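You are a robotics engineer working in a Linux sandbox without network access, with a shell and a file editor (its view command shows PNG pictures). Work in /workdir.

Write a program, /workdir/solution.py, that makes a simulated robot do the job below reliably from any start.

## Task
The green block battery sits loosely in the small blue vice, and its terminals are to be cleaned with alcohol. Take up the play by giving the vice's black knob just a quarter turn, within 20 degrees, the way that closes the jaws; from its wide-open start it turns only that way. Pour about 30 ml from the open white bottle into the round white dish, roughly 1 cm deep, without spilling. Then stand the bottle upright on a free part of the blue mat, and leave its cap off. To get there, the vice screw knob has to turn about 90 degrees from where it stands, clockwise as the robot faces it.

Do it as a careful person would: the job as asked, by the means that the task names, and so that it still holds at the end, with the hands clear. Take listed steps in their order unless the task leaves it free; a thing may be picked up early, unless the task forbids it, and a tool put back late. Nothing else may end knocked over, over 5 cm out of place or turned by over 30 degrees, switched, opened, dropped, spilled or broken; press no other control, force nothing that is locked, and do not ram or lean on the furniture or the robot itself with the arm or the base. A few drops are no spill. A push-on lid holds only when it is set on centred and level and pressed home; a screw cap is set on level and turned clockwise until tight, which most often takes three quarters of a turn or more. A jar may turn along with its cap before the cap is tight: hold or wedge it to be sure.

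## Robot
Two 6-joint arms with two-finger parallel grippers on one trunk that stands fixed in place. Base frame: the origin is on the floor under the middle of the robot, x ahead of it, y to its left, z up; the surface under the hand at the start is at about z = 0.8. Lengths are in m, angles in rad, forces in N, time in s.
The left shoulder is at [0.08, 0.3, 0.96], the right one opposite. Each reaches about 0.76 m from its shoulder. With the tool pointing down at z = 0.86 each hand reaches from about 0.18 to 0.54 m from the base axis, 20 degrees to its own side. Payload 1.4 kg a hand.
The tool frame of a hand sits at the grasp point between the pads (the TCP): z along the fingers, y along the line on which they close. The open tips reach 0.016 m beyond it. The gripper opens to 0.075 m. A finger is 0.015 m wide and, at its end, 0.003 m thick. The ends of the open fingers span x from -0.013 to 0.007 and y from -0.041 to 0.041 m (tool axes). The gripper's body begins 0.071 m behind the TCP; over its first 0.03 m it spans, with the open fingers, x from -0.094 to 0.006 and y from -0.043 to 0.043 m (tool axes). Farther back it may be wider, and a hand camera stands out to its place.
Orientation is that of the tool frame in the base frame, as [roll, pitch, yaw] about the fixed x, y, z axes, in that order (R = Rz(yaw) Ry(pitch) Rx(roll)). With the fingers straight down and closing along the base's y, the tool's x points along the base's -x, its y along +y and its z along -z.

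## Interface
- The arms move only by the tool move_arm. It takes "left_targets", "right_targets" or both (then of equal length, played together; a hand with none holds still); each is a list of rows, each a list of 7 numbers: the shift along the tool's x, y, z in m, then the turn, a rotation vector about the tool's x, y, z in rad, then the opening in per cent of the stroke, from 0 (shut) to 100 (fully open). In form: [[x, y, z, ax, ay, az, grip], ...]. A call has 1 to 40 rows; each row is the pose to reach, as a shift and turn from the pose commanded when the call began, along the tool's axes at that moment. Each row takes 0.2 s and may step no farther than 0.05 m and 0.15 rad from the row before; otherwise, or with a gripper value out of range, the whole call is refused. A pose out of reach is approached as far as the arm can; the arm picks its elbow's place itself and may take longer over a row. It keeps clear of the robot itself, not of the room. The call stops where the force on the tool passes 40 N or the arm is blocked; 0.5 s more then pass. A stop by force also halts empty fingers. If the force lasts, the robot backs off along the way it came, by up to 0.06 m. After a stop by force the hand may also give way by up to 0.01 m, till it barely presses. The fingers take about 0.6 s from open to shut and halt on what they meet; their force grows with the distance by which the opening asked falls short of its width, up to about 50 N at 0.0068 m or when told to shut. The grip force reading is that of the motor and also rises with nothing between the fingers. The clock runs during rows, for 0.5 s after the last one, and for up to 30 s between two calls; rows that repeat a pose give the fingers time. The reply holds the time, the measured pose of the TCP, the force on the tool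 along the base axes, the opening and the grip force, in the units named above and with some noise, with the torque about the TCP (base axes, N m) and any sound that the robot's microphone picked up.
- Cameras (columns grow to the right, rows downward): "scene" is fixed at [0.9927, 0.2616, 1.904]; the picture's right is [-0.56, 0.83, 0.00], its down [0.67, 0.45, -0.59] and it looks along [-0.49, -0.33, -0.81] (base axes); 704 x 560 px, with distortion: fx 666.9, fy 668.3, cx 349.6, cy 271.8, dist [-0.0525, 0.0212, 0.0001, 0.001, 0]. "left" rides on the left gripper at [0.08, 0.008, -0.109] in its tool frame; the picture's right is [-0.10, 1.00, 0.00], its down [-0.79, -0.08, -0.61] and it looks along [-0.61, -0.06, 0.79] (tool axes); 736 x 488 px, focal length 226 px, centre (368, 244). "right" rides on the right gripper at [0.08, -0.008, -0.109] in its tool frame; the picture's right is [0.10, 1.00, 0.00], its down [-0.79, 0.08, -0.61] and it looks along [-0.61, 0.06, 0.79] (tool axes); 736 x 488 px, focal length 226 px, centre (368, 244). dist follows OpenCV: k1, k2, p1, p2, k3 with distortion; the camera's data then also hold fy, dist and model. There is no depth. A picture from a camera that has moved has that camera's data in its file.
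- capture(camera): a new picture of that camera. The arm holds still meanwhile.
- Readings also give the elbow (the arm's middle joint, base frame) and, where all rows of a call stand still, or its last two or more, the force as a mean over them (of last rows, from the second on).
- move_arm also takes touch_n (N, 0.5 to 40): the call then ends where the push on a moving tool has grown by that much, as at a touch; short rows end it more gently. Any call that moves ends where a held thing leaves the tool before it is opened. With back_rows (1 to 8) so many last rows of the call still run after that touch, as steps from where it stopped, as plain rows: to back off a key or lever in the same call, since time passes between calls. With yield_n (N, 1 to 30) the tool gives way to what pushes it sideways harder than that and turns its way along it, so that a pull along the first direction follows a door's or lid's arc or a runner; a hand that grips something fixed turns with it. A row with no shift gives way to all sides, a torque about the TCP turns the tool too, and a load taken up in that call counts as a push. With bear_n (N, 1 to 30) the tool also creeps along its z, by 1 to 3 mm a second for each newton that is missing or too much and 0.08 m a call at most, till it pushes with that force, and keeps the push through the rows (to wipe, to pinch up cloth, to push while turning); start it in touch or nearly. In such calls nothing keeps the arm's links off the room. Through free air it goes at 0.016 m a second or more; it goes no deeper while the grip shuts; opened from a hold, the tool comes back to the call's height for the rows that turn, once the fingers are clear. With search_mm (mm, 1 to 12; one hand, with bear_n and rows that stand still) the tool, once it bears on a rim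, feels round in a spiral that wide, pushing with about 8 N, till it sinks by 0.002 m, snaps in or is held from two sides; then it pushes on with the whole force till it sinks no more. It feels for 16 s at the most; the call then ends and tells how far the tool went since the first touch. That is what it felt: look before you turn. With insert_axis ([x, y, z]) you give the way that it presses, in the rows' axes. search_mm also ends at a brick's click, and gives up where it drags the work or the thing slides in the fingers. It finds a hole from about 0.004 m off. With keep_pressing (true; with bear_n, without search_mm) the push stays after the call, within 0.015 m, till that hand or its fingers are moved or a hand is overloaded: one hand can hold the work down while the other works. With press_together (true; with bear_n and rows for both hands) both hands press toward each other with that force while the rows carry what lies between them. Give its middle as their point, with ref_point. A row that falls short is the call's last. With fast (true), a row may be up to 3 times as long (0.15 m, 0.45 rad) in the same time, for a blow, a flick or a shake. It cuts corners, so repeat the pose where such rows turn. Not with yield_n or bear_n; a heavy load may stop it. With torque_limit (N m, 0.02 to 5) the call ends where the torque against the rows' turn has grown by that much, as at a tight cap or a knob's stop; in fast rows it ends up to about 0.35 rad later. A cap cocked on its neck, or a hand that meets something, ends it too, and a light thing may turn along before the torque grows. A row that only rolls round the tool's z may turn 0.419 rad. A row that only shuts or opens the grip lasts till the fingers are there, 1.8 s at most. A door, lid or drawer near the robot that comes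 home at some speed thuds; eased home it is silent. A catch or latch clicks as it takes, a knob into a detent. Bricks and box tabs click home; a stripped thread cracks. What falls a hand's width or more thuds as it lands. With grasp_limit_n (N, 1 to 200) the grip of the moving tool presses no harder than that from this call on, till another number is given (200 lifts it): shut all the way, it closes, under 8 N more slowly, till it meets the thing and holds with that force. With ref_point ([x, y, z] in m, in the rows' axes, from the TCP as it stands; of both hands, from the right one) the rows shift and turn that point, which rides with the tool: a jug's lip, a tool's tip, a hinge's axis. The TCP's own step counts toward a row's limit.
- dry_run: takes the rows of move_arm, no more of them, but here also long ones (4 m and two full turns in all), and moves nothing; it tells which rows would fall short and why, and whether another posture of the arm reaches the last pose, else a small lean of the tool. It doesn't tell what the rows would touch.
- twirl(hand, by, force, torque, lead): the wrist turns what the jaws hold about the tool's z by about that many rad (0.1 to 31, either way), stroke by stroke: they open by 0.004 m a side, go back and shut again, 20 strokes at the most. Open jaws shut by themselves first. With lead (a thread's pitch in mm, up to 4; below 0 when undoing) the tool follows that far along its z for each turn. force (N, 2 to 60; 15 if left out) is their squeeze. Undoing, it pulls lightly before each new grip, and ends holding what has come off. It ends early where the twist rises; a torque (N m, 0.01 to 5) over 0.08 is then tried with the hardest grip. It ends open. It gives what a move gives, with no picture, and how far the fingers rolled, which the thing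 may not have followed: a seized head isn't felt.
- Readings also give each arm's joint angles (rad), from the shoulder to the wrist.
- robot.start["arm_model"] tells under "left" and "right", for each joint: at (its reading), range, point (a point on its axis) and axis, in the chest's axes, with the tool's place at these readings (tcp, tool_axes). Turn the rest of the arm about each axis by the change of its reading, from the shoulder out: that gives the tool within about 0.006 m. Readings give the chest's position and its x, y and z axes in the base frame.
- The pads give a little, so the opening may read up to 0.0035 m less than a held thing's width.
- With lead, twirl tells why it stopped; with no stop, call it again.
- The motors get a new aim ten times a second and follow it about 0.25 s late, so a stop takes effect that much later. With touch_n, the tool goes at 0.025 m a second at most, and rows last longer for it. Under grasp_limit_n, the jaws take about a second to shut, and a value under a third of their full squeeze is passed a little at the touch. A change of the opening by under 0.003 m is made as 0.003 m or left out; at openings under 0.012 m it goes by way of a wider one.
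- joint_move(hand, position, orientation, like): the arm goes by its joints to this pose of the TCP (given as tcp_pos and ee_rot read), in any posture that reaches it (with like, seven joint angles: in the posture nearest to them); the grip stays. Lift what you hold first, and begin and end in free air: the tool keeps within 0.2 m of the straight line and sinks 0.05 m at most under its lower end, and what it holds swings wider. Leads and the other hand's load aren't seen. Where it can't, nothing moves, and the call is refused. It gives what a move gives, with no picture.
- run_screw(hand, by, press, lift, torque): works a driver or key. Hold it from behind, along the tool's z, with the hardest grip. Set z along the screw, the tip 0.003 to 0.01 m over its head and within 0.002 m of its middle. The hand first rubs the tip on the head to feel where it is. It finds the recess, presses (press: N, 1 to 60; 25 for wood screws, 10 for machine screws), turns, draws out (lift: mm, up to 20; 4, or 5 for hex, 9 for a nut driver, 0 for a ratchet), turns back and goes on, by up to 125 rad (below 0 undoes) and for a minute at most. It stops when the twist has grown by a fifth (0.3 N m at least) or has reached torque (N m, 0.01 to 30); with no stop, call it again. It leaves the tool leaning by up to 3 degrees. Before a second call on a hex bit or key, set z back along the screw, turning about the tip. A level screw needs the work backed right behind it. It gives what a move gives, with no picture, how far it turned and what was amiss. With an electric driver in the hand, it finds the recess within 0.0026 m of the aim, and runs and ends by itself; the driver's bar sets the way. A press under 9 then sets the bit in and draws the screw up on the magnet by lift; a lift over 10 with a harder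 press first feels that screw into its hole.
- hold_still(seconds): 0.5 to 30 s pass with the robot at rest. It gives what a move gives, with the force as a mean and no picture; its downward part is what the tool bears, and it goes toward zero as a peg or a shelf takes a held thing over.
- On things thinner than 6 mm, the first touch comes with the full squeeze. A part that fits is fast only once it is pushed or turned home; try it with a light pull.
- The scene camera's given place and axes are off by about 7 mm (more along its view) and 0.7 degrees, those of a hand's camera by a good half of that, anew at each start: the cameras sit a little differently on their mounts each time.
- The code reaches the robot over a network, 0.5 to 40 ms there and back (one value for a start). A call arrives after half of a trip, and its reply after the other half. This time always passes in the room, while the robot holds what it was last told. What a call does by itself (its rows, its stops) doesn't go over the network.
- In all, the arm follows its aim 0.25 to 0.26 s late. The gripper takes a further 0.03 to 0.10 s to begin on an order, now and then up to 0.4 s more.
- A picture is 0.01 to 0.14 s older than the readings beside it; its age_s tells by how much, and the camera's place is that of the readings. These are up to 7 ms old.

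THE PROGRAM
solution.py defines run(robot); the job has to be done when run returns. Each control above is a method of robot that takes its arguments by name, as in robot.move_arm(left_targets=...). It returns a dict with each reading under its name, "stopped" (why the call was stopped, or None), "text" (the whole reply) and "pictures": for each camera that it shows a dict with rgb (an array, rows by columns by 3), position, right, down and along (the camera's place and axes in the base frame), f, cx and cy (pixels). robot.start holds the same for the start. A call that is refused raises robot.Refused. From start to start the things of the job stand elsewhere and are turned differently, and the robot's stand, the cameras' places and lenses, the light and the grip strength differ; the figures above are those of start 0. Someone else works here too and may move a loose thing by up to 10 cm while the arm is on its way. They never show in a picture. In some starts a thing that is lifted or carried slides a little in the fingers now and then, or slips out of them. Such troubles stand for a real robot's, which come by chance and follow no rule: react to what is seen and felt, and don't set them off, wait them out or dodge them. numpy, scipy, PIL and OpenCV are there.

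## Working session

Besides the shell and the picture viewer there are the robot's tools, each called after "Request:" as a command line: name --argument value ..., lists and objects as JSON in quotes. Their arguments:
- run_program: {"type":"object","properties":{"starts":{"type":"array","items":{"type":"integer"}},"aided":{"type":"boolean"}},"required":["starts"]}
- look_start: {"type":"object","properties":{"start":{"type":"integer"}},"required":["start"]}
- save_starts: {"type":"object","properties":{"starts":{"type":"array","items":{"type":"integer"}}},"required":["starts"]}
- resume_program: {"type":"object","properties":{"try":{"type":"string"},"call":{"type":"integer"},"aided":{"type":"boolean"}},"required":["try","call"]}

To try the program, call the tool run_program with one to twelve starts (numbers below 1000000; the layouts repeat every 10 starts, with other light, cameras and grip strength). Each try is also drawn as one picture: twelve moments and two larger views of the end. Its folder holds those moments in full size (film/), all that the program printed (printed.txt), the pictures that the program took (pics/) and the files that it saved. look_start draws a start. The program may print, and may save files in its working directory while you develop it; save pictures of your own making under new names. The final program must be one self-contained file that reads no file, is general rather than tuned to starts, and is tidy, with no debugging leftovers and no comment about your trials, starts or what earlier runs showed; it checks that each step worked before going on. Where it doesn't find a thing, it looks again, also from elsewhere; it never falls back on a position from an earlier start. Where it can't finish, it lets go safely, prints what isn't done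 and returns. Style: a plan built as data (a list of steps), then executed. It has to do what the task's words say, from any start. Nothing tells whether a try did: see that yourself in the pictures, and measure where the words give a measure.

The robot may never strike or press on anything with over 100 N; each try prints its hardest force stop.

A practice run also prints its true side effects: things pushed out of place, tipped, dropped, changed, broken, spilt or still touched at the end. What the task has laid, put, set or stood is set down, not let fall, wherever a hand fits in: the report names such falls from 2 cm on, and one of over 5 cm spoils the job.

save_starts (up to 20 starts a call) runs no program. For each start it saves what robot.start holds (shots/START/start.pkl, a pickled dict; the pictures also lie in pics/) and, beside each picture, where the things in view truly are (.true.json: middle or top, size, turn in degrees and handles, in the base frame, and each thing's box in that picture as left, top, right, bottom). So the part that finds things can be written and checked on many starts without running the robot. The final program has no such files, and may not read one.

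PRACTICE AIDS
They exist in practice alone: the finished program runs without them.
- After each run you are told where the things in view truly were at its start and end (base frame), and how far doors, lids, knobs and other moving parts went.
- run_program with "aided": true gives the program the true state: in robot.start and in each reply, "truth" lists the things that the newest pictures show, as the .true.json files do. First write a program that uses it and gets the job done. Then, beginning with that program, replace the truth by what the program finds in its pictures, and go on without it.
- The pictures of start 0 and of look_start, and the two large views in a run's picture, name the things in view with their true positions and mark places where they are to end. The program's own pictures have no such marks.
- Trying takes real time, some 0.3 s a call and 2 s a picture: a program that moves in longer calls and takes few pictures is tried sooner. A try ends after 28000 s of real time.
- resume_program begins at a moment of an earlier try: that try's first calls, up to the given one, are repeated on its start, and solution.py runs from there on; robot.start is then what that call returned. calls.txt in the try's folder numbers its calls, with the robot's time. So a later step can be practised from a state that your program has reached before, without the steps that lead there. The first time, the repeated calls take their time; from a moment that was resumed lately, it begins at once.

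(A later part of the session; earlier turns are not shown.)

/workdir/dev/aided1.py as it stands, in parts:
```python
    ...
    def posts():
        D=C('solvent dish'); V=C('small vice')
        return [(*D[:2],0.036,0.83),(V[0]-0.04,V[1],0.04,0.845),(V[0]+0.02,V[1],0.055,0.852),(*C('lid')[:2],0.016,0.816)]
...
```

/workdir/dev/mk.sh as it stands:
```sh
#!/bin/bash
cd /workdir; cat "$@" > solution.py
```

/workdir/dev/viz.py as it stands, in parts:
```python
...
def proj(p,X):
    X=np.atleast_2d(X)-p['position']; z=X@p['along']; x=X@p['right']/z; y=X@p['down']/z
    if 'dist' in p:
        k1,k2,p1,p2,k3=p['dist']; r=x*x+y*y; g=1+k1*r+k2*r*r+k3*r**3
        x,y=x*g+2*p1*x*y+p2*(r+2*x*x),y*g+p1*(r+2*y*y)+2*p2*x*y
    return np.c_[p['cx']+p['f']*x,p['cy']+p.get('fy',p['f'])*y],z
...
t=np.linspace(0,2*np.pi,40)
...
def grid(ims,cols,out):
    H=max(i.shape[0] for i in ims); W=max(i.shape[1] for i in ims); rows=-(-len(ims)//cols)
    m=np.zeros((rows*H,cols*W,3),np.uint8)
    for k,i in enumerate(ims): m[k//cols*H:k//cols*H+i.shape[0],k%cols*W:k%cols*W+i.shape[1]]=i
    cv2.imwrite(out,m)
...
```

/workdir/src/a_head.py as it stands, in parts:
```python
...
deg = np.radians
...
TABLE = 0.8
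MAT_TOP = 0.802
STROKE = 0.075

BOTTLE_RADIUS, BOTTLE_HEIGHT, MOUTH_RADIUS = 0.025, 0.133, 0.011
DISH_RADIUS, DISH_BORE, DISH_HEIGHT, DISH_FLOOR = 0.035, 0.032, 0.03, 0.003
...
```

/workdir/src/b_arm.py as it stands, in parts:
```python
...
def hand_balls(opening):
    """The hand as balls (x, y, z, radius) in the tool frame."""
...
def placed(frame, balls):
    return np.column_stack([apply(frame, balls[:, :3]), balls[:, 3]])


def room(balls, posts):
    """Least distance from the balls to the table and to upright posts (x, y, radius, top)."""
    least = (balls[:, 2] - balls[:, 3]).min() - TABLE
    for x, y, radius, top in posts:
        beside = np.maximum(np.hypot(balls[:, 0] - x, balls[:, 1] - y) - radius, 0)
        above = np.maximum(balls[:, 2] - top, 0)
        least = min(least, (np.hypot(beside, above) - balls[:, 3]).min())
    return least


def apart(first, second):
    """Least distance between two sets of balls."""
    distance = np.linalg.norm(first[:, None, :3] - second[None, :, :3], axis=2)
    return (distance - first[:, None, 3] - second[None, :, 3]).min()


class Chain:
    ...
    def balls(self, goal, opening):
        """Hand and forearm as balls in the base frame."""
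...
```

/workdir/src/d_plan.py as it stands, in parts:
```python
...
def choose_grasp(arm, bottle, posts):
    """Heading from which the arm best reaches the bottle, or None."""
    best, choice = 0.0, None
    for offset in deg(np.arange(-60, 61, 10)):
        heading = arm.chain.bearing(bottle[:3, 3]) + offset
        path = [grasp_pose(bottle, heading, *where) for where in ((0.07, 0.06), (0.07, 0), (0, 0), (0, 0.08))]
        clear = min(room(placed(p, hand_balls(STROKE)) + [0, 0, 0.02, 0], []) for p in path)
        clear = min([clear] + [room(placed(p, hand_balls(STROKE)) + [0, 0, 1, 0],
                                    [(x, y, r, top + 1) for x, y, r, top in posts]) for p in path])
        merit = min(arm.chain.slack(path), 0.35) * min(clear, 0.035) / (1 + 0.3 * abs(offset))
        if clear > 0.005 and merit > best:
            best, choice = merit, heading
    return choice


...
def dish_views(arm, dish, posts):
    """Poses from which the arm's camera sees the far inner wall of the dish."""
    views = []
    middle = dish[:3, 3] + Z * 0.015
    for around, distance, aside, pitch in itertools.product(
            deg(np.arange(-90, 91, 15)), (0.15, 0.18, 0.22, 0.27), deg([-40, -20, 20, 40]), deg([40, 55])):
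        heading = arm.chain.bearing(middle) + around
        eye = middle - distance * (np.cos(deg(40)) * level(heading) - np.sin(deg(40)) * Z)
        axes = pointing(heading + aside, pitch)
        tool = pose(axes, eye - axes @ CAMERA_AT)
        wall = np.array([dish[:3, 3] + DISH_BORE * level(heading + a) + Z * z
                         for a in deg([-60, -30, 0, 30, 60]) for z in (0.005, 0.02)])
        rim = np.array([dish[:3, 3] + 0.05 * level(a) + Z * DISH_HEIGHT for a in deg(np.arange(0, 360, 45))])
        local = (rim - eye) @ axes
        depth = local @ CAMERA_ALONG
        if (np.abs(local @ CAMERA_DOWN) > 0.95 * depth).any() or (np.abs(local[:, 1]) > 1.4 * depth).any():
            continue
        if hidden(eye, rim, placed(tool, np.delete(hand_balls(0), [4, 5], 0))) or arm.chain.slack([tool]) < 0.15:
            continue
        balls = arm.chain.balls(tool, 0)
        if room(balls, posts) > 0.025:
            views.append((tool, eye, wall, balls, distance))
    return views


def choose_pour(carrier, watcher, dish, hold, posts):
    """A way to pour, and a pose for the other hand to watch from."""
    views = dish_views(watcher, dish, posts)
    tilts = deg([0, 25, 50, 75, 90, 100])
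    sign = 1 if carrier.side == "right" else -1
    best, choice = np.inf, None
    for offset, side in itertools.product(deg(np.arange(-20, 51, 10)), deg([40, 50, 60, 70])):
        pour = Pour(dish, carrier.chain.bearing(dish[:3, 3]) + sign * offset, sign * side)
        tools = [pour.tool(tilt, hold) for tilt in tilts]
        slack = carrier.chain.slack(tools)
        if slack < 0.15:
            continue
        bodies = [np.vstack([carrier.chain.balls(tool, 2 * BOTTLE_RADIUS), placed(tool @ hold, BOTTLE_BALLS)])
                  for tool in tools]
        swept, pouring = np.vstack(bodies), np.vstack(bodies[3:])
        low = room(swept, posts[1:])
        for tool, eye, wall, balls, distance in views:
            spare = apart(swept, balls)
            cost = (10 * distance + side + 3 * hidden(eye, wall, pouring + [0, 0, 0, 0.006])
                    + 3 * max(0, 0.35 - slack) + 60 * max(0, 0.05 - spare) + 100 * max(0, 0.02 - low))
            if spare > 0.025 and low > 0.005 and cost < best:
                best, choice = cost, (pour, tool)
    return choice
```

Request:
run_program --starts '[2]' --aided true

```text
start 2: the program ran to its end; ended at 6 s after 31 calls; force stops 0; side effects: none; picture: runs/009_start2/film.png
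truly, at the start (base frame, m): vice screw knob middle [0.439, 0.2, 0.828], turned to -0.0 degrees (shut 0.0, open 2340.0); alcohol bottle middle [0.422, -0.197, 0.866], turned 75.0 degrees; solvent dish middle [0.403, 0.083, 0.815], turned -134.0 degrees; blue bench mat middle [0.775, -0.28, 0.801], turned -90.0 degrees; vice jaw middle [0.505, 0.2, 0.833], slid to 0.0 (shut 0.0, open 0.026); small vice middle [0.51, 0.2, 0.826], turned -90.0 degrees; block battery middle [0.528, 0.202, 0.834], turned 107.0 degrees; lid middle [0.55, -0.2, 0.808], turned -90.0 degrees; curved tweezers middle [0.623, -0.216, 0.803], turned -90.0 degrees; thin heat-shrink sleeve middle [0.638, -0.302, 0.803], turned -70.0 degrees; tweezers leaf middle [0.623, -0.216, 0.807], turned to 5.0 degrees (shut 5.0, open 0.0); wide heat-shrink sleeve middle [0.618, -0.41, 0.805], turned -25.0 degrees; wide heat-shrink sleeve middle [0.634, -0.372, 0.805], turned -80.0 degrees; processor chip middle [0.7, -0.292, 0.811], turned -90.0 degrees; board power switch middle [0.712, -0.344, 0.816], slid to 0.0 (shut 0.0, open 0.006); bus buffer chip middle [0.729, -0.23, 0.811], turned -90.0 degrees
truly, at the end (base frame, m): vice screw knob middle [0.439, 0.2, 0.828], turned to -0.0 degrees (shut 0.0, open 2340.0); alcohol bottle middle [0.422, -0.197, 0.866], turned 75.0 degrees; solvent dish middle [0.403, 0.083, 0.815], turned -134.0 degrees; blue bench mat middle [0.775, -0.28, 0.801], turned -90.0 degrees; vice jaw middle [0.505, 0.2, 0.833], slid to 0.0 (shut 0.0, open 0.026); small vice middle [0.51, 0.2, 0.826], turned -90.0 degrees; block battery middle [0.528, 0.202, 0.834], turned 107.0 degrees; lid middle [0.55, -0.2, 0.808], turned -90.0 degrees; curved tweezers middle [0.623, -0.216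, 0.803], turned -90.0 degrees; tweezers leaf middle [0.623, -0.216, 0.807], turned to 5.0 degrees (shut 5.0, open 0.0); thin heat-shrink sleeve middle [0.638, -0.302, 0.803], turned -70.0 degrees; wide heat-shrink sleeve middle [0.634, -0.372, 0.805], turned -80.0 degrees; wide heat-shrink sleeve middle [0.618, -0.41, 0.805], turned -25.0 degrees; processor chip middle [0.7, -0.292, 0.811], turned -90.0 degrees; board power switch middle [0.712, -0.344, 0.816], slid to 0.0 (shut 0.0, open 0.006); flux brush middle [0.659, 0.095, 0.807], turned -28.0 degrees
truly, parts that move: vice screw knob turns from 0 (shut) to 2340 (open) degrees: -0 at the start, -0 to -0 on the way, -0 at the end; vice jaw slides from 0 (shut) to 26 (open) mm: 0 at the start, 0 to 0 on the way, 0 at the end; tweezers leaf turns from 5 (shut) to 0 (open) degrees: 5 at the start, 5 to 5 on the way, 5 at the end; board power switch slides from 0 (shut) to 6 (open) mm: 0 at the start, 0 to 0 on the way, 0 at the end
he arm would meet the robot's body; short by 0.038 m and 0.0 rad; another posture of the arm reaches the last pose)
(0.36, -0.2) -20 0.01 [ 0.78 -0.38  3.04 -0.5   2.29  0.42] right hand would fall short: row 2, 3 (row 2: the arm would meet the robot's body; short by 0.038 m and 0.0 rad; another posture of the arm reaches the last pose)
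(0.36, -0.2) 0 -1.0 None right hand would fall short: row 2, 3 (row 2: the arm would meet the robot's body; short by 0.038 m and 0.0 rad; another posture of the arm reaches the last pose)
(0.36, -0.2) 20 0.01 [-0.14 -0.38  3.04 -0.5   0.86 -0.42] every row is in reach
(0.36, -0.2) 40 0.35 [-0.32 -0.07  2.69  0.06  0.49 -1.06] every row is in reach
(0.36, -0.2) 60 0.05 [-0.33  0.33  2.19  0.89  0.45 -1.87] every row is in reach
(0.4, -0.18) -60 0.2 [0.91 0.39 2.08 0.76 2.7  1.67] every row is in reach
(0.4, -0.18) -40 0.46 [ 0.87  0.06  2.6  -0.14  2.59  0.87] every row is in reach
(0.4, -0.18) -20 0.14 [ 0.69 -0.13  2.92 -0.67  2.2   0.35] every row is in reach
(0.4, -0.18) 0 0.03 [ 0.34 -0.22  3.03 -0.81  1.57 -0.  ] every row is in reach
(0.4, -0.18) 20 0.14 [-0.02 -0.13  2.92 -0.67  0.94 -0.35] every row is in reach
(0.4, -0.18) 40 0.46 [-0.19  0.06  2.6  -0.14  0.55 -0.87] every row is in reach
(0.4, -0.18) 60 0.2 [-0.23  0.39  2.08  0.76  0.44 -1.67] every row is in reach
(0.33, -0.1) -60 0.12 [1.25 0.35 2.15 0.83 2.7  1.78] right hand would fall short: row 2, 3 (row 2: the arm would meet the robot's body; short by 0.038 m and 0.0 rad; another posture of the arm reaches the last pose)
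(0.33, -0.1) -40 0.4 [ 1.22 -0.01  2.65 -0.05  2.63  0.96] right hand would fall short: row 2, 3 (row 2: the arm would meet the robot's body; short by 0.038 m and 0.0 rad; another posture of the arm reaches the last pose)
(0.33, -0.1) -20 0.06 [ 1.04 -0.26  2.99 -0.6   2.24  0.38] right hand would fall short: row 2, 3 (row 2: the arm would meet the robot's body; short by 0.038 m and 0.0 rad; another posture of the arm reaches the last pose)
(0.33, -0.1) 0 -1.0 None right hand would fall short: row 2, 3 (row 2: the arm would meet the robot's body; short by 0.038 m and 0.0 rad; another posture of the arm reaches the last pose)
(0.33, -0.1) 20 0.06 [ 0.23 -0.26  2.99 -0.59  0.9  -0.38] every row is in reach
(0.33, -0.1) 40 0.4 [ 0.05 -0.01  2.65 -0.05  0.52 -0.96] every row is in reach
(0.33, -0.1) 60 0.12 [ 0.02  0.36  2.15  0.83  0.44 -1.78] every row is in reach
dict_keys(['stopped', 'text', 'every row is in reach', 'truth', 'pictures'])
```

```bash
cd /workdir/runs; cat $(ls -d * | tail -1)/printed.txt | cut -c1-240
```

```text
(0.379, -0.164) -60 0.16 [0.99 0.37 2.12 0.8  2.7  1.73] every row is in reach
(0.379, -0.164) -40 0.42 [ 0.96  0.02  2.63 -0.09  2.61  0.92] right hand would fall short: row 2 (row 2: the arm would meet the robot's body; short by 0.028 m and 0.0 rad; another posture of the arm reaches the last pose)
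(0.379, -0.164) -20 0.09 [ 0.79 -0.2   2.96 -0.63  2.22  0.36] right hand would fall short: row 2 (row 2: the arm would meet the robot's body; short by 0.038 m and 0.0 rad; another posture of the arm reaches the last pose)
(0.379, -0.164) 0 -1.0 None every row is in reach
(0.379, -0.164) 20 0.09 [ 0.02 -0.2   2.96 -0.63  0.92 -0.36] every row is in reach
(0.379, -0.164) 40 0.42 [-0.16  0.02  2.63 -0.09  0.53 -0.92] every row is in reach
(0.379, -0.164) 60 0.16 [-0.19  0.37  2.12  0.8   0.44 -1.73] every row is in reach
(0.36, -0.2) -60 0.05 [0.98 0.33 2.19 0.89 2.69 1.87] every row is in reach
(0.36, -0.2) -40 0.35 [ 0.96 -0.07  2.69  0.06  2.65  1.06] right hand would fall short: row 2, 3 (row 2: the arm would meet the robot's body; short by 0.038 m and 0.0 rad; another posture of the arm reaches the last pose)
(0.36, -0.2) -20 0.01 [ 0.78 -0.38  3.04 -0.5   2.29  0.42] right hand would fall short: row 2, 3 (row 2: the arm would meet the robot's body; short by 0.038 m and 0.0 rad; another posture of the arm reaches the last pose)
(0.36, -0.2) 0 -1.0 None right hand would fall short: row 2, 3 (row 2: the arm would meet the robot's body; short by 0.038 m and 0.0 rad; another posture of the arm reaches the last pose)
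(0.36, -0.2) 20 0.01 [-0.14 -0.38  3.04 -0.5   0.86 -0.42] every row is in reach
(0.36, -0.2) 40 0.35 [-0.32 -0.07  2.69  0.06  0.49 -1.06] every row is in reach
(0.36, -0.2) 60 0.05 [-0.33  0.33  2.19  0.89  0.45 -1.87] every row is in reach
(0.4, -0.18) -60 0.2 [0.91 0.39 2.08 0.76 2.7  1.67] every row is in reach
(0.4, -0.18) -40 0.46 [ 0.87  0.06  2.6  -0.14  2.59  0.87] every row is in reach
(0.4, -0.18) -20 0.14 [ 0.69 -0.13  2.92 -0.67  2.2   0.35] every row is in reach
(0.4, -0.18) 0 0.03 [ 0.34 -0.22  3.03 -0.81  1.57 -0.  ] every row is in reach
(0.4, -0.18) 20 0.14 [-0.02 -0.13  2.92 -0.67  0.94 -0.35] every row is in reach
(0.4, -0.18) 40 0.46 [-0.19  0.06  2.6  -0.14  0.55 -0.87] every row is in reach
(0.4, -0.18) 60 0.2 [-0.23  0.39  2.08  0.76  0.44 -1.67] every row is in reach
(0.33, -0.1) -60 0.12 [1.25 0.35 2.15 0.83 2.7  1.78] right hand would fall short: row 2, 3 (row 2: the arm would meet the robot's body; short by 0.038 m and 0.0 rad; another posture of the arm reaches the last pose)
(0.33, -0.1) -40 0.4 [ 1.22 -0.01  2.65 -0.05  2.63  0.96] right hand would fall short: row 2, 3 (row 2: the arm would meet the robot's body; short by 0.038 m and 0.0 rad; another posture of the arm reaches the last pose)
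(0.33, -0.1) -20 0.06 [ 1.04 -0.26  2.99 -0.6   2.24  0.38] right hand would fall short: row 2, 3 (row 2: the arm would meet the robot's body; short by 0.038 m and 0.0 rad; another posture of the arm reaches the last pose)
(0.33, -0.1) 0 -1.0 None right hand would fall short: row 2, 3 (row 2: the arm would meet the robot's body; short by 0.038 m and 0.0 rad; another posture of the arm reaches the last pose)
(0.33, -0.1) 20 0.06 [ 0.23 -0.26  2.99 -0.59  0.9  -0.38] every row is in reach
(0.33, -0.1) 40 0.4 [ 0.05 -0.01  2.65 -0.05  0.52 -0.96] every row is in reach
(0.33, -0.1) 60 0.12 [ 0.02  0.36  2.15  0.83  0.44 -1.78] every row is in reach
dict_keys(['stopped', 'text', 'every row is in reach', 'truth', 'pictures'])
```

```bash
cd /workdir; python3 - <<'E'
s=open('src/b_arm.py').read()
old=s[s.index("def room("):s.index("def apart(")]
new='''def headroom(balls):
    """Least height of the balls over the table."""
    return (balls[:, 2] - balls[:, 3]).min() - TABLE


def room(balls, posts):
    """Least distance from the balls to the robot's stand and to upright posts (x, y, radius, top)."""
    outside = np.maximum(np.column_stack([balls[:, 0], np.abs(balls[:, 1]), balls[:, 2]]) - STAND_CORNER, 0)
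    least = (np.linalg.norm(outside, axis=1) - balls[:, 3]).min()
    for x, y, radius, top in posts:
        beside = np.maximum(np.hypot(balls[:, 0] - x, balls[:, 1] - y) - radius, 0)
        above = np.maximum(balls[:, 2] - top, 0)
        least = min(least, (np.hypot(beside, above) - balls[:, 3]).min())
    return least


'''
open('src/b_arm.py','w').write(s.replace(old,new))
s=open('src/a_head.py').read()
s=s.replace("STROKE = 0.075\n","STROKE = 0.075\nSTAND_CORNER = np.array([0.21, 0.43, 0.925])\n")
open('src/a_head.py','w').write(s)
s=open('src/d_plan.py').read()
old=s[s.index("        clear = min(room(placed(p, hand_balls(STROKE)) + [0, 0, 0.02"):s.index("        merit = min(arm")]
s=s.replace(old,"        clear = min(room(placed(p, hand_balls(STROKE)), posts) for p in path)\n")
s=s.replace("deg(np.arange(-60, 61, 10))","deg(np.arange(-60, 61, 5))")
s=s.replace("if room(balls, posts) > 0.025:","if min(room(balls, posts), headroom(balls)) > 0.025:")
s=s.replace("low = room(swept, posts[1:])","low = min(room(swept, posts[1:]), headroom(swept))")
open('src/d_plan.py','w').write(s)
E
dev/mk.sh src/a_head.py src/b_arm.py src/d_plan.py dev/aided1.py; python3 dev/mock.py 0 2 8 9 2>&1 | cut -c1-200; python3 /tmp/t.py
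```

```text
/workdir/solution.py:454: RuntimeWarning: invalid value encountered in arccos
  print(tag,'pred',apply(P,[0,0,0.0665]),round(np.degrees(np.arccos(P[2,2])),1),'true',b['centre'],b['tilt'],'lag',gap(R.goal,R.pose)[0],'dish',C('solvent dish'),R.width)
0 ok 94 120 53 0.37
2 ok 93 118 53 0.36
8 ok 92 115 53 0.36
9 ok 93 116 53 0.36
0 grasp 35 heading 69 u 119 eye az 122 dist 0.27 tool -18 55 spare 0.075 1.6
1 grasp 0 heading 52 u 102 eye az 90 dist 0.22 tool -50 55 spare 0.051 1.8
2 grasp 35 heading 48 u 98 eye az 88 dist 0.22 tool -52 55 spare 0.051 2.0
3 grasp 10 heading 56 u 106 eye az 83 dist 0.22 tool -57 55 spare 0.05 1.6
4 grasp 0 heading 54 u 104 eye az 90 dist 0.22 tool -50 55 spare 0.052 2.1
5 grasp 0 heading 54 u 104 eye az 92 dist 0.22 tool -48 55 spare 0.051 2.0
6 grasp 20 heading 44 u 94 eye az 74 dist 0.22 tool -66 55 spare 0.051 2.1
7 grasp 5 heading 57 u 107 eye az 91 dist 0.22 tool -49 55 spare 0.052 1.8
8 grasp 35 heading 44 u 94 eye az 74 dist 0.22 tool -66 55 spare 0.051 2.0
9 grasp 40 heading 52 u 102 eye az 90 dist 0.22 tool -50 55 spare 0.051 1.9
```

Request:
run_program --starts '[9]' --aided true

```text
start 9: the program ran to its end; ended at 141 s after 163 calls; force stops 0; side effects: none; picture: runs/010_start9/film.png
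truly, at the start (base frame, m): vice screw knob middle [0.439, 0.2, 0.828], turned to -0.0 degrees (shut 0.0, open 2340.0); alcohol bottle middle [0.379, -0.164, 0.866], turned 108.0 degrees; solvent dish middle [0.469, 0.064, 0.815], turned 91.0 degrees; blue bench mat middle [0.775, -0.28, 0.801], turned -90.0 degrees; vice jaw middle [0.505, 0.2, 0.833], slid to 0.0 (shut 0.0, open 0.026); small vice middle [0.51, 0.2, 0.826], turned -90.0 degrees; block battery middle [0.528, 0.202, 0.834], turned 107.0 degrees; lid middle [0.55, -0.2, 0.808], turned -90.0 degrees; curved tweezers middle [0.623, -0.216, 0.803], turned -90.0 degrees; thin heat-shrink sleeve middle [0.638, -0.302, 0.803], turned -70.0 degrees; tweezers leaf middle [0.623, -0.216, 0.807], turned to 5.0 degrees (shut 5.0, open 0.0); wide heat-shrink sleeve middle [0.618, -0.41, 0.805], turned -25.0 degrees; wide heat-shrink sleeve middle [0.634, -0.372, 0.805], turned -80.0 degrees; processor chip middle [0.7, -0.292, 0.811], turned -90.0 degrees; solid-core audio wire middle [0.681, -0.422, 0.803], turned -90.0 degrees; board power switch middle [0.712, -0.344, 0.816], slid to 0.0 (shut 0.0, open 0.006)
truly, at the end (base frame, m): vice screw knob middle [0.44, 0.201, 0.828], turned to 89.9 degrees (shut 0.0, open 2340.0); alcohol bottle middle [0.649, -0.026, 0.868], turned 60.0 degrees; solvent dish middle [0.469, 0.064, 0.815], turned 91.0 degrees; blue bench mat middle [0.775, -0.28, 0.801], turned -90.0 degrees; vice jaw middle [0.506, 0.201, 0.833], slid to 0.001 (shut 0.0, open 0.026); block battery middle [0.528, 0.202, 0.834], turned -148.0 degrees; small vice middle [0.51, 0.201, 0.826], turned -91.0 degrees; wide heat-shrink sleeve middle [0.618, -0.41, 0.805], turned -25.0 degrees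; lid middle [0.55, -0.2, 0.808], turned -90.0 degrees; wide heat-shrink sleeve middle [0.634, -0.372, 0.805], turned -80.0 degrees; test cartridge middle [0.646, -0.54, 0.809], turned -90.0 degrees
truly, parts that move: vice screw knob turns from 0 (shut) to 2340 (open) degrees: -0 at the start, -0 to 89.9 on the way, 89.9 at the end; vice jaw slides from 0 (shut) to 26 (open) mm: 0 at the start, 0 to 1 on the way, 1 at the end; tweezers leaf turns from 5 (shut) to 0 (open) degrees: 5 at the start, 5 to 5 on the way, 5 at the end; board power switch slides from 0 (shut) to 6 (open) mm: 0 at the start, 0 to 0 on the way, 0 at the end; reset button slides from 0 (shut) to 2 (open) mm: -0 at the start, -0 to -0 on the way, -0 at the end; phase trimmer wheel turns from -130 (shut) to 130 (open) degrees: -0 at the start, -0 to -0 on the way, -0 at the end; upright blue capacitor turns from 0 (shut) to 68 (open) degrees: -0 at the start, -0 to -0 on the way, -0 at the end; hue trimmer wheel turns from -130 (shut) to 130 (open) degrees: -0 at the start, -0 to -0 on the way, -0 at the end
87, -0.001 ])) {'name': 'alcohol bottle', 'centre': [0.383, -0.167, 0.923], 'size': [0.05, 0.05, 0.133], 'yaw': 107.0, 'tilt': 1, 'foot_top_z': [0.856, 0.99]}
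50 pred [0.4832 0.0003 0.8942] 49.9 true [0.481, 0.001, 0.89] 51 lag [-0.0009 -0.001  -0.0003] dish [0.469 0.064 0.815] 0.0478
70 pred [ 0.4843 -0.0083  0.8785] 69.8 true [0.484, -0.008, 0.873] 68 lag [-0.0003 -0.0004 -0.0003] dish [0.469 0.064 0.815] 0.0478
72 pred [ 0.4847 -0.0083  0.8769] 71.6 true [0.485, -0.009, 0.872] 70 lag [-0.0006 -0.0008 -0.0005] dish [0.469 0.064 0.815] 0.0478
74 pred [ 0.4848 -0.0096  0.8742] 73.9 true [0.485, -0.01, 0.869] 72 lag [-0.0007  0.0002  0.0002] dish [0.469 0.064 0.815] 0.0478
76 pred [ 0.4843 -0.0089  0.8726] 75.7 true [0.485, -0.009, 0.868] 74 lag [-0.0001 -0.0007 -0.0003] dish [0.469 0.064 0.815] 0.0478
78 pred [ 0.4842 -0.0099  0.8707] 78.3 true [0.485, -0.01, 0.866] 77 lag [-0.      0.0002 -0.0004] dish [0.469 0.064 0.815] 0.0478
80 pred [ 0.4836 -0.01    0.8682] 79.8 true [0.484, -0.01, 0.863] 78 lag [ 0.0006  0.0001 -0.    ] dish [0.469 0.064 0.815] 0.0478
82 pred [ 0.4852 -0.0102  0.8693] 81.8 true [0.486, -0.01, 0.864] 80 lag [-0.0009  0.0003  0.0003] dish [0.469 0.064 0.815] 0.0478
84 pred [ 0.4843 -0.009   0.8728] 83.7 true [0.485, -0.009, 0.868] 82 lag [-0.0001 -0.0008 -0.0008] dish [0.469 0.064 0.815] 0.0478
86 pred [ 0.4843 -0.0098  0.874 ] 86.1 true [0.485, -0.01, 0.869] 85 lag [-0.0001  0.0003  0.0003] dish [0.469 0.064 0.815] 0.0478
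back pred [ 0.4837 -0.0076  0.8732] 69.9 true [0.482, -0.006, 0.868] 68 lag [ 0.0003 -0.0004  0.0069] dish [0.469 0.064 0.815] 0.0478
after pred [ 0.494  -0.0521  0.926 ] 0.4 true [0.494, -0.052, 0.921] 3 lag [-0.001  -0.0004  0.0005] dish [0.469 0.064 0.815] 0.0478
over pred [ 0.6368 -0.0292  0.8992] 0.4 true [0.638, -0.027, 0.894] 4 lag [ 0.0002 -0.0008 -0.0007] dish [0.469 0.064 0.815] 0.0478
  down 0.025 0.0266 [2.1, 2.2, 0.1]
  down 0.02 0.0237 [0.3, -0.2, 1.2]
  down 0.015 0.0192 [0.4, 0.7, 0.6]
  down 0.01 0.0142 [4.9, 2.4, 0.1]
  down 0.005 0.0091 [-0.5, 0.8, 0.1]
  down -0.0 0.0064 [-0.2, 0.6, 1.1]
  down -0.005 0.0058 [-6.0, -2.3, 3.5]
  down -0.01 0.006 [-3.3, -1.5, 3.3]
  down -0.015 0.0058 [-2.2, -0.2, 3.1]
  down -0.02 0.0053 [-3.3, -0.2, 4.4]
down pred [ 0.6434 -0.027   0.8736] 2.3 true [0.645, -0.025, 0.87] 4 lag [-0.0064 -0.003  -0.0253] dish [0.469 0.064 0.815] 0.0478
open pred [ 0.6429 -0.0265  0.8748] 2.3 true [0.649, -0.026, 0.868] 0 lag [-0.0059 -0.0035 -0.0265] dish [0.469 0.064 0.815] 0.0746
```

```bash
cd /workdir/runs/010_start9; ls *.pkl | tr '\n' ' '; cat > /workdir/dev/show.py <<'E'
import sys; sys.path.insert(0,'/workdir/dev')
from viz import *
def load(f): return pickle.load(open(glob.glob(f)[0],'rb'))
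def bgr(f): return load(f)['pic']['rgb'][:,:,::-1]
def around(f,name,dz,half,s,gain=1.0):
    r=load(f); c=[t for t in r['truth'] if t['name']==name][0]['centre']; uv,_=proj(r['pic'],np.array(c)+[0,0,dz]); u,v=np.int32(uv[0])
    im=cv2.copyMakeBorder(r['pic']['rgb'][:,:,::-1],half,half,half,half,cv2.BORDER_CONSTANT)[v:v+2*half,u:u+2*half]
    im=cv2.resize(cv2.convertScaleAbs(im,alpha=gain),None,fx=s,fy=s,interpolation=cv2.INTER_CUBIC); cv2.putText(im,f.split('/')[-1][:12],(3,14),0,0.5,(0,255,255)); return im
E
python3 - <<'E'
import sys; sys.path.insert(0,'/workdir/dev')
from show import *
grid([bgr(f) for f in ('*_park_scene*','*_park_left*','*t50_left*','*t86_left*')],2,'/tmp/o.png')
fs=sorted(glob.glob('*left.pkl')); i=[k for k,f in enumerate(fs) if 't70' in f][0]
grid([around(f,'solvent dish',0.015,60,3,1.5) for f in [fs[i-2]]+fs[i+4:i+15]],4,'/tmp/o2.png')
E
```

```text
000_park_scene.pkl 001_park_left.pkl 002_park_right.pkl 003_vice90_left.pkl 004_vice35_left.pkl 005_vice0_left.pkl 006_gripped_left.pkl 007_turning_left.pkl 008_turning_left.pkl 009_turning_left.pkl 010_released_left.pkl 011_vice35_left.pkl 012_vice0_left.pkl 013_gripped_left.pkl 014_turning_left.pkl 015_turning_left.pkl 016_turning_left.pkl 017_released_left.pkl 018_mid_scene.pkl 019_bottlefar_right.pkl 020_bottlehigh_right.pkl 021_bottlenear_right.pkl 022_around_right.pkl 023_held_right.pkl 024_lifted_right.pkl 025_wait_right.pkl 026_empty_left.pkl 027_empty_scene.pkl 028_t50_left.pkl 029_t50_right.pkl 030_t70_left.pkl 031_t72_left.pkl 032_t74_left.pkl 033_t76_left.pkl 034_t78_left.pkl 035_t80_left.pkl 036_t82_left.pkl 037_t84_left.pkl 038_t86_left.pkl 039_hold_left.pkl 040_hold_left.pkl 041_hold_left.pkl 042_back_left.pkl 043_back2_left.pkl 044_after_left.pkl 045_after_right.pkl 046_free_scene.pkl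 047_premat_right.pkl 048_overmat_right.pkl 049_down_right.pkl 050_open_right.pkl 051_left_right.pkl 052_end_scene.pkl 
```

View /tmp/o.png

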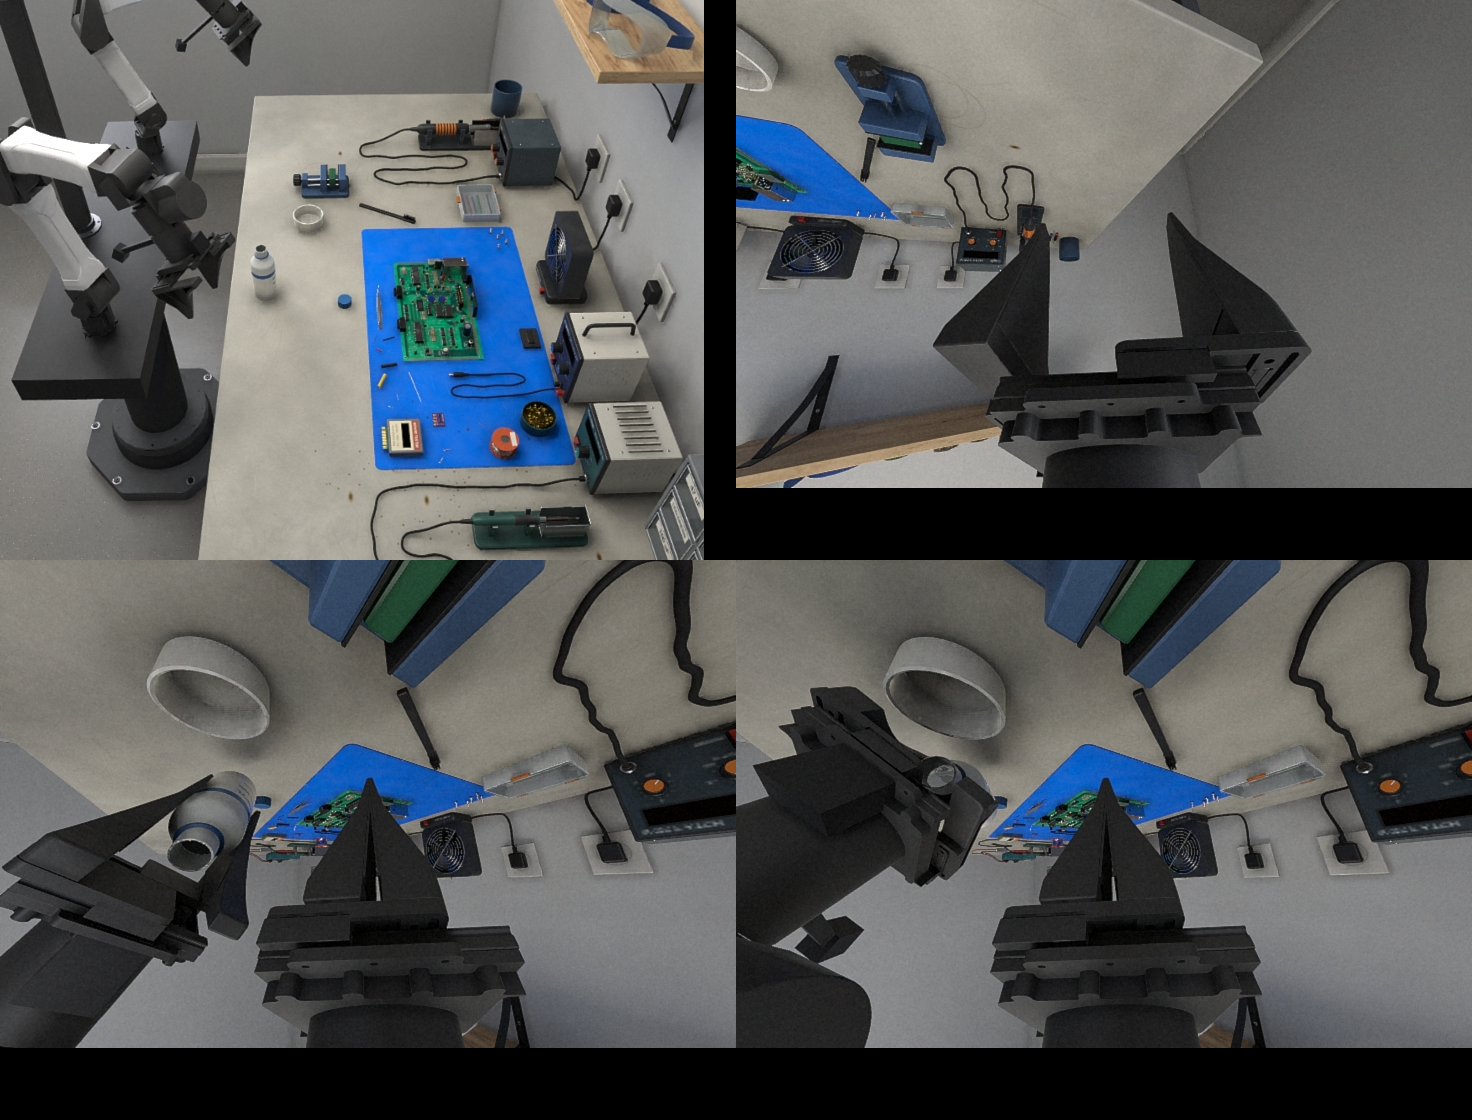

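View /tmp/o2.png

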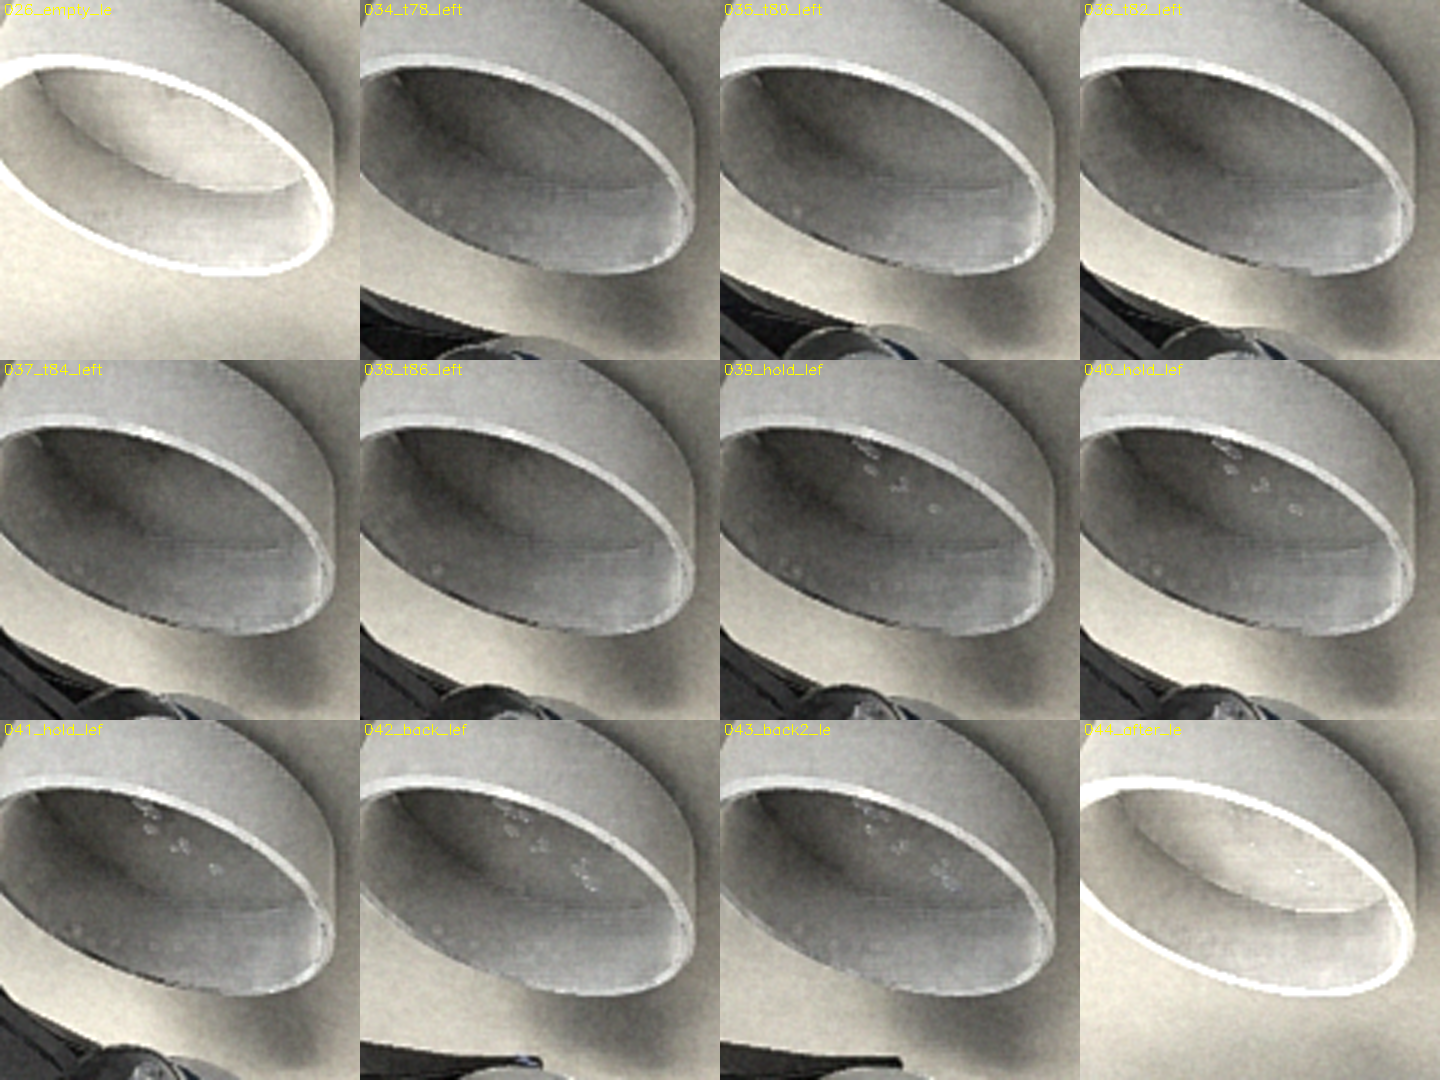

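```bash
cd /workdir; ls; ls src dev runs; cat src/a_head.py
```

```text
dev
pics
runs
shots
solution.py
src
start0
dev:
aided1.py
base.py
crop.py
exp1.py
exp2.py
exp3.py
exp4.py
exp5.py
kin.py
mk.sh
mock.py
show.py
viz.py

runs:
002_start5
003_start5
004_start5
005_start9
006_start9
007_start9
008_start9
009_start2
010_start9

src:
a_head.py
b_arm.py
d_plan.py
"""Nip up the vice, pour 30 ml of alcohol into the dish and stand the bottle on the mat.

The left hand turns the knob and then watches the dish; the right hand takes the bottle.
Things are found in the scene picture and measured again from close by with the hand cameras,
by fitting their known shapes.  All poses are 4 x 4 matrices in the base frame.
"""
import itertools

import cv2
import numpy as np
from scipy.spatial.transform import Rotation

deg = np.radians
X, Y, Z = np.eye(3)

TABLE = 0.8
MAT_TOP = 0.802
STROKE = 0.075
STAND_CORNER = np.array([0.21, 0.43, 0.925])

BOTTLE_RADIUS, BOTTLE_HEIGHT, MOUTH_RADIUS = 0.025, 0.133, 0.011
DISH_RADIUS, DISH_BORE, DISH_HEIGHT, DISH_FLOOR = 0.035, 0.032, 0.03, 0.003
KNOB_RADIUS, KNOB_HEIGHT = 0.015, 0.028

KNOB_TURN = deg(90)
POUR_ML = 30.0

GRASP_PITCH, GRASP_HEIGHT, GRASP_DEPTH = deg(25), 0.064, 0.003
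KNOB_PITCH = deg(62)
TRAVEL_Z = 1.01
SAG = 0.04


class Trouble(Exception):
    """A step cannot go on."""


# ---------------------------------------------------------------- geometry

def unit(v):
    return np.asarray(v, float) / np.linalg.norm(v)


def turn(vector):
    """Rotation matrix of a rotation vector."""
    return cv2.Rodrigues(np.asarray(vector, float))[0]


def turn_vector(rotation):
    return Rotation.from_matrix(rotation).as_rotvec()


def pose(rotation, position):
    matrix = np.eye(4)
    matrix[:3, :3], matrix[:3, 3] = rotation, position
    return matrix


def apply(frame, points):
    return np.asarray(points) @ frame[:3, :3].T + frame[:3, 3]


def nudged(frame, shift, spin=(0, 0, 0)):
    """The frame shifted, and turned about its own origin, along the base axes."""
    return pose(turn(spin) @ frame[:3, :3], frame[:3, 3] + shift)


def gap(goal, frame):
    """Shift and turn that take the frame to the goal."""
    return goal[:3, 3] - frame[:3, 3], turn_vector(goal[:3, :3] @ frame[:3, :3].T)


def between(start, goal, step, swing):
    """Evenly spaced poses after start, up to and including goal."""
    shift, spin = gap(goal, start)
    count = int(np.ceil(max(np.linalg.norm(shift) / step, np.linalg.norm(spin) / swing, 1)))
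    return [nudged(start, shift * i / count, spin * i / count) for i in range(1, count + 1)]


def level(azimuth):
    return np.array([np.cos(azimuth), np.sin(azimuth), 0.0])


def azimuth_of(vector):
    return np.arctan2(vector[1], vector[0])


def pointing(heading, pitch):
    """Tool axes for fingers that point along a heading, pitched down, and close level."""
    along = np.cos(pitch) * level(heading) - np.sin(pitch) * Z
    across = level(heading + np.pi / 2)
    return np.column_stack([np.cross(across, along), across, along])


def standing(position, yaw=0.0, height=TABLE):
    """Frame of a thing that stands upright."""
    return pose(turn(Z * yaw), [position[0], position[1], height])
```

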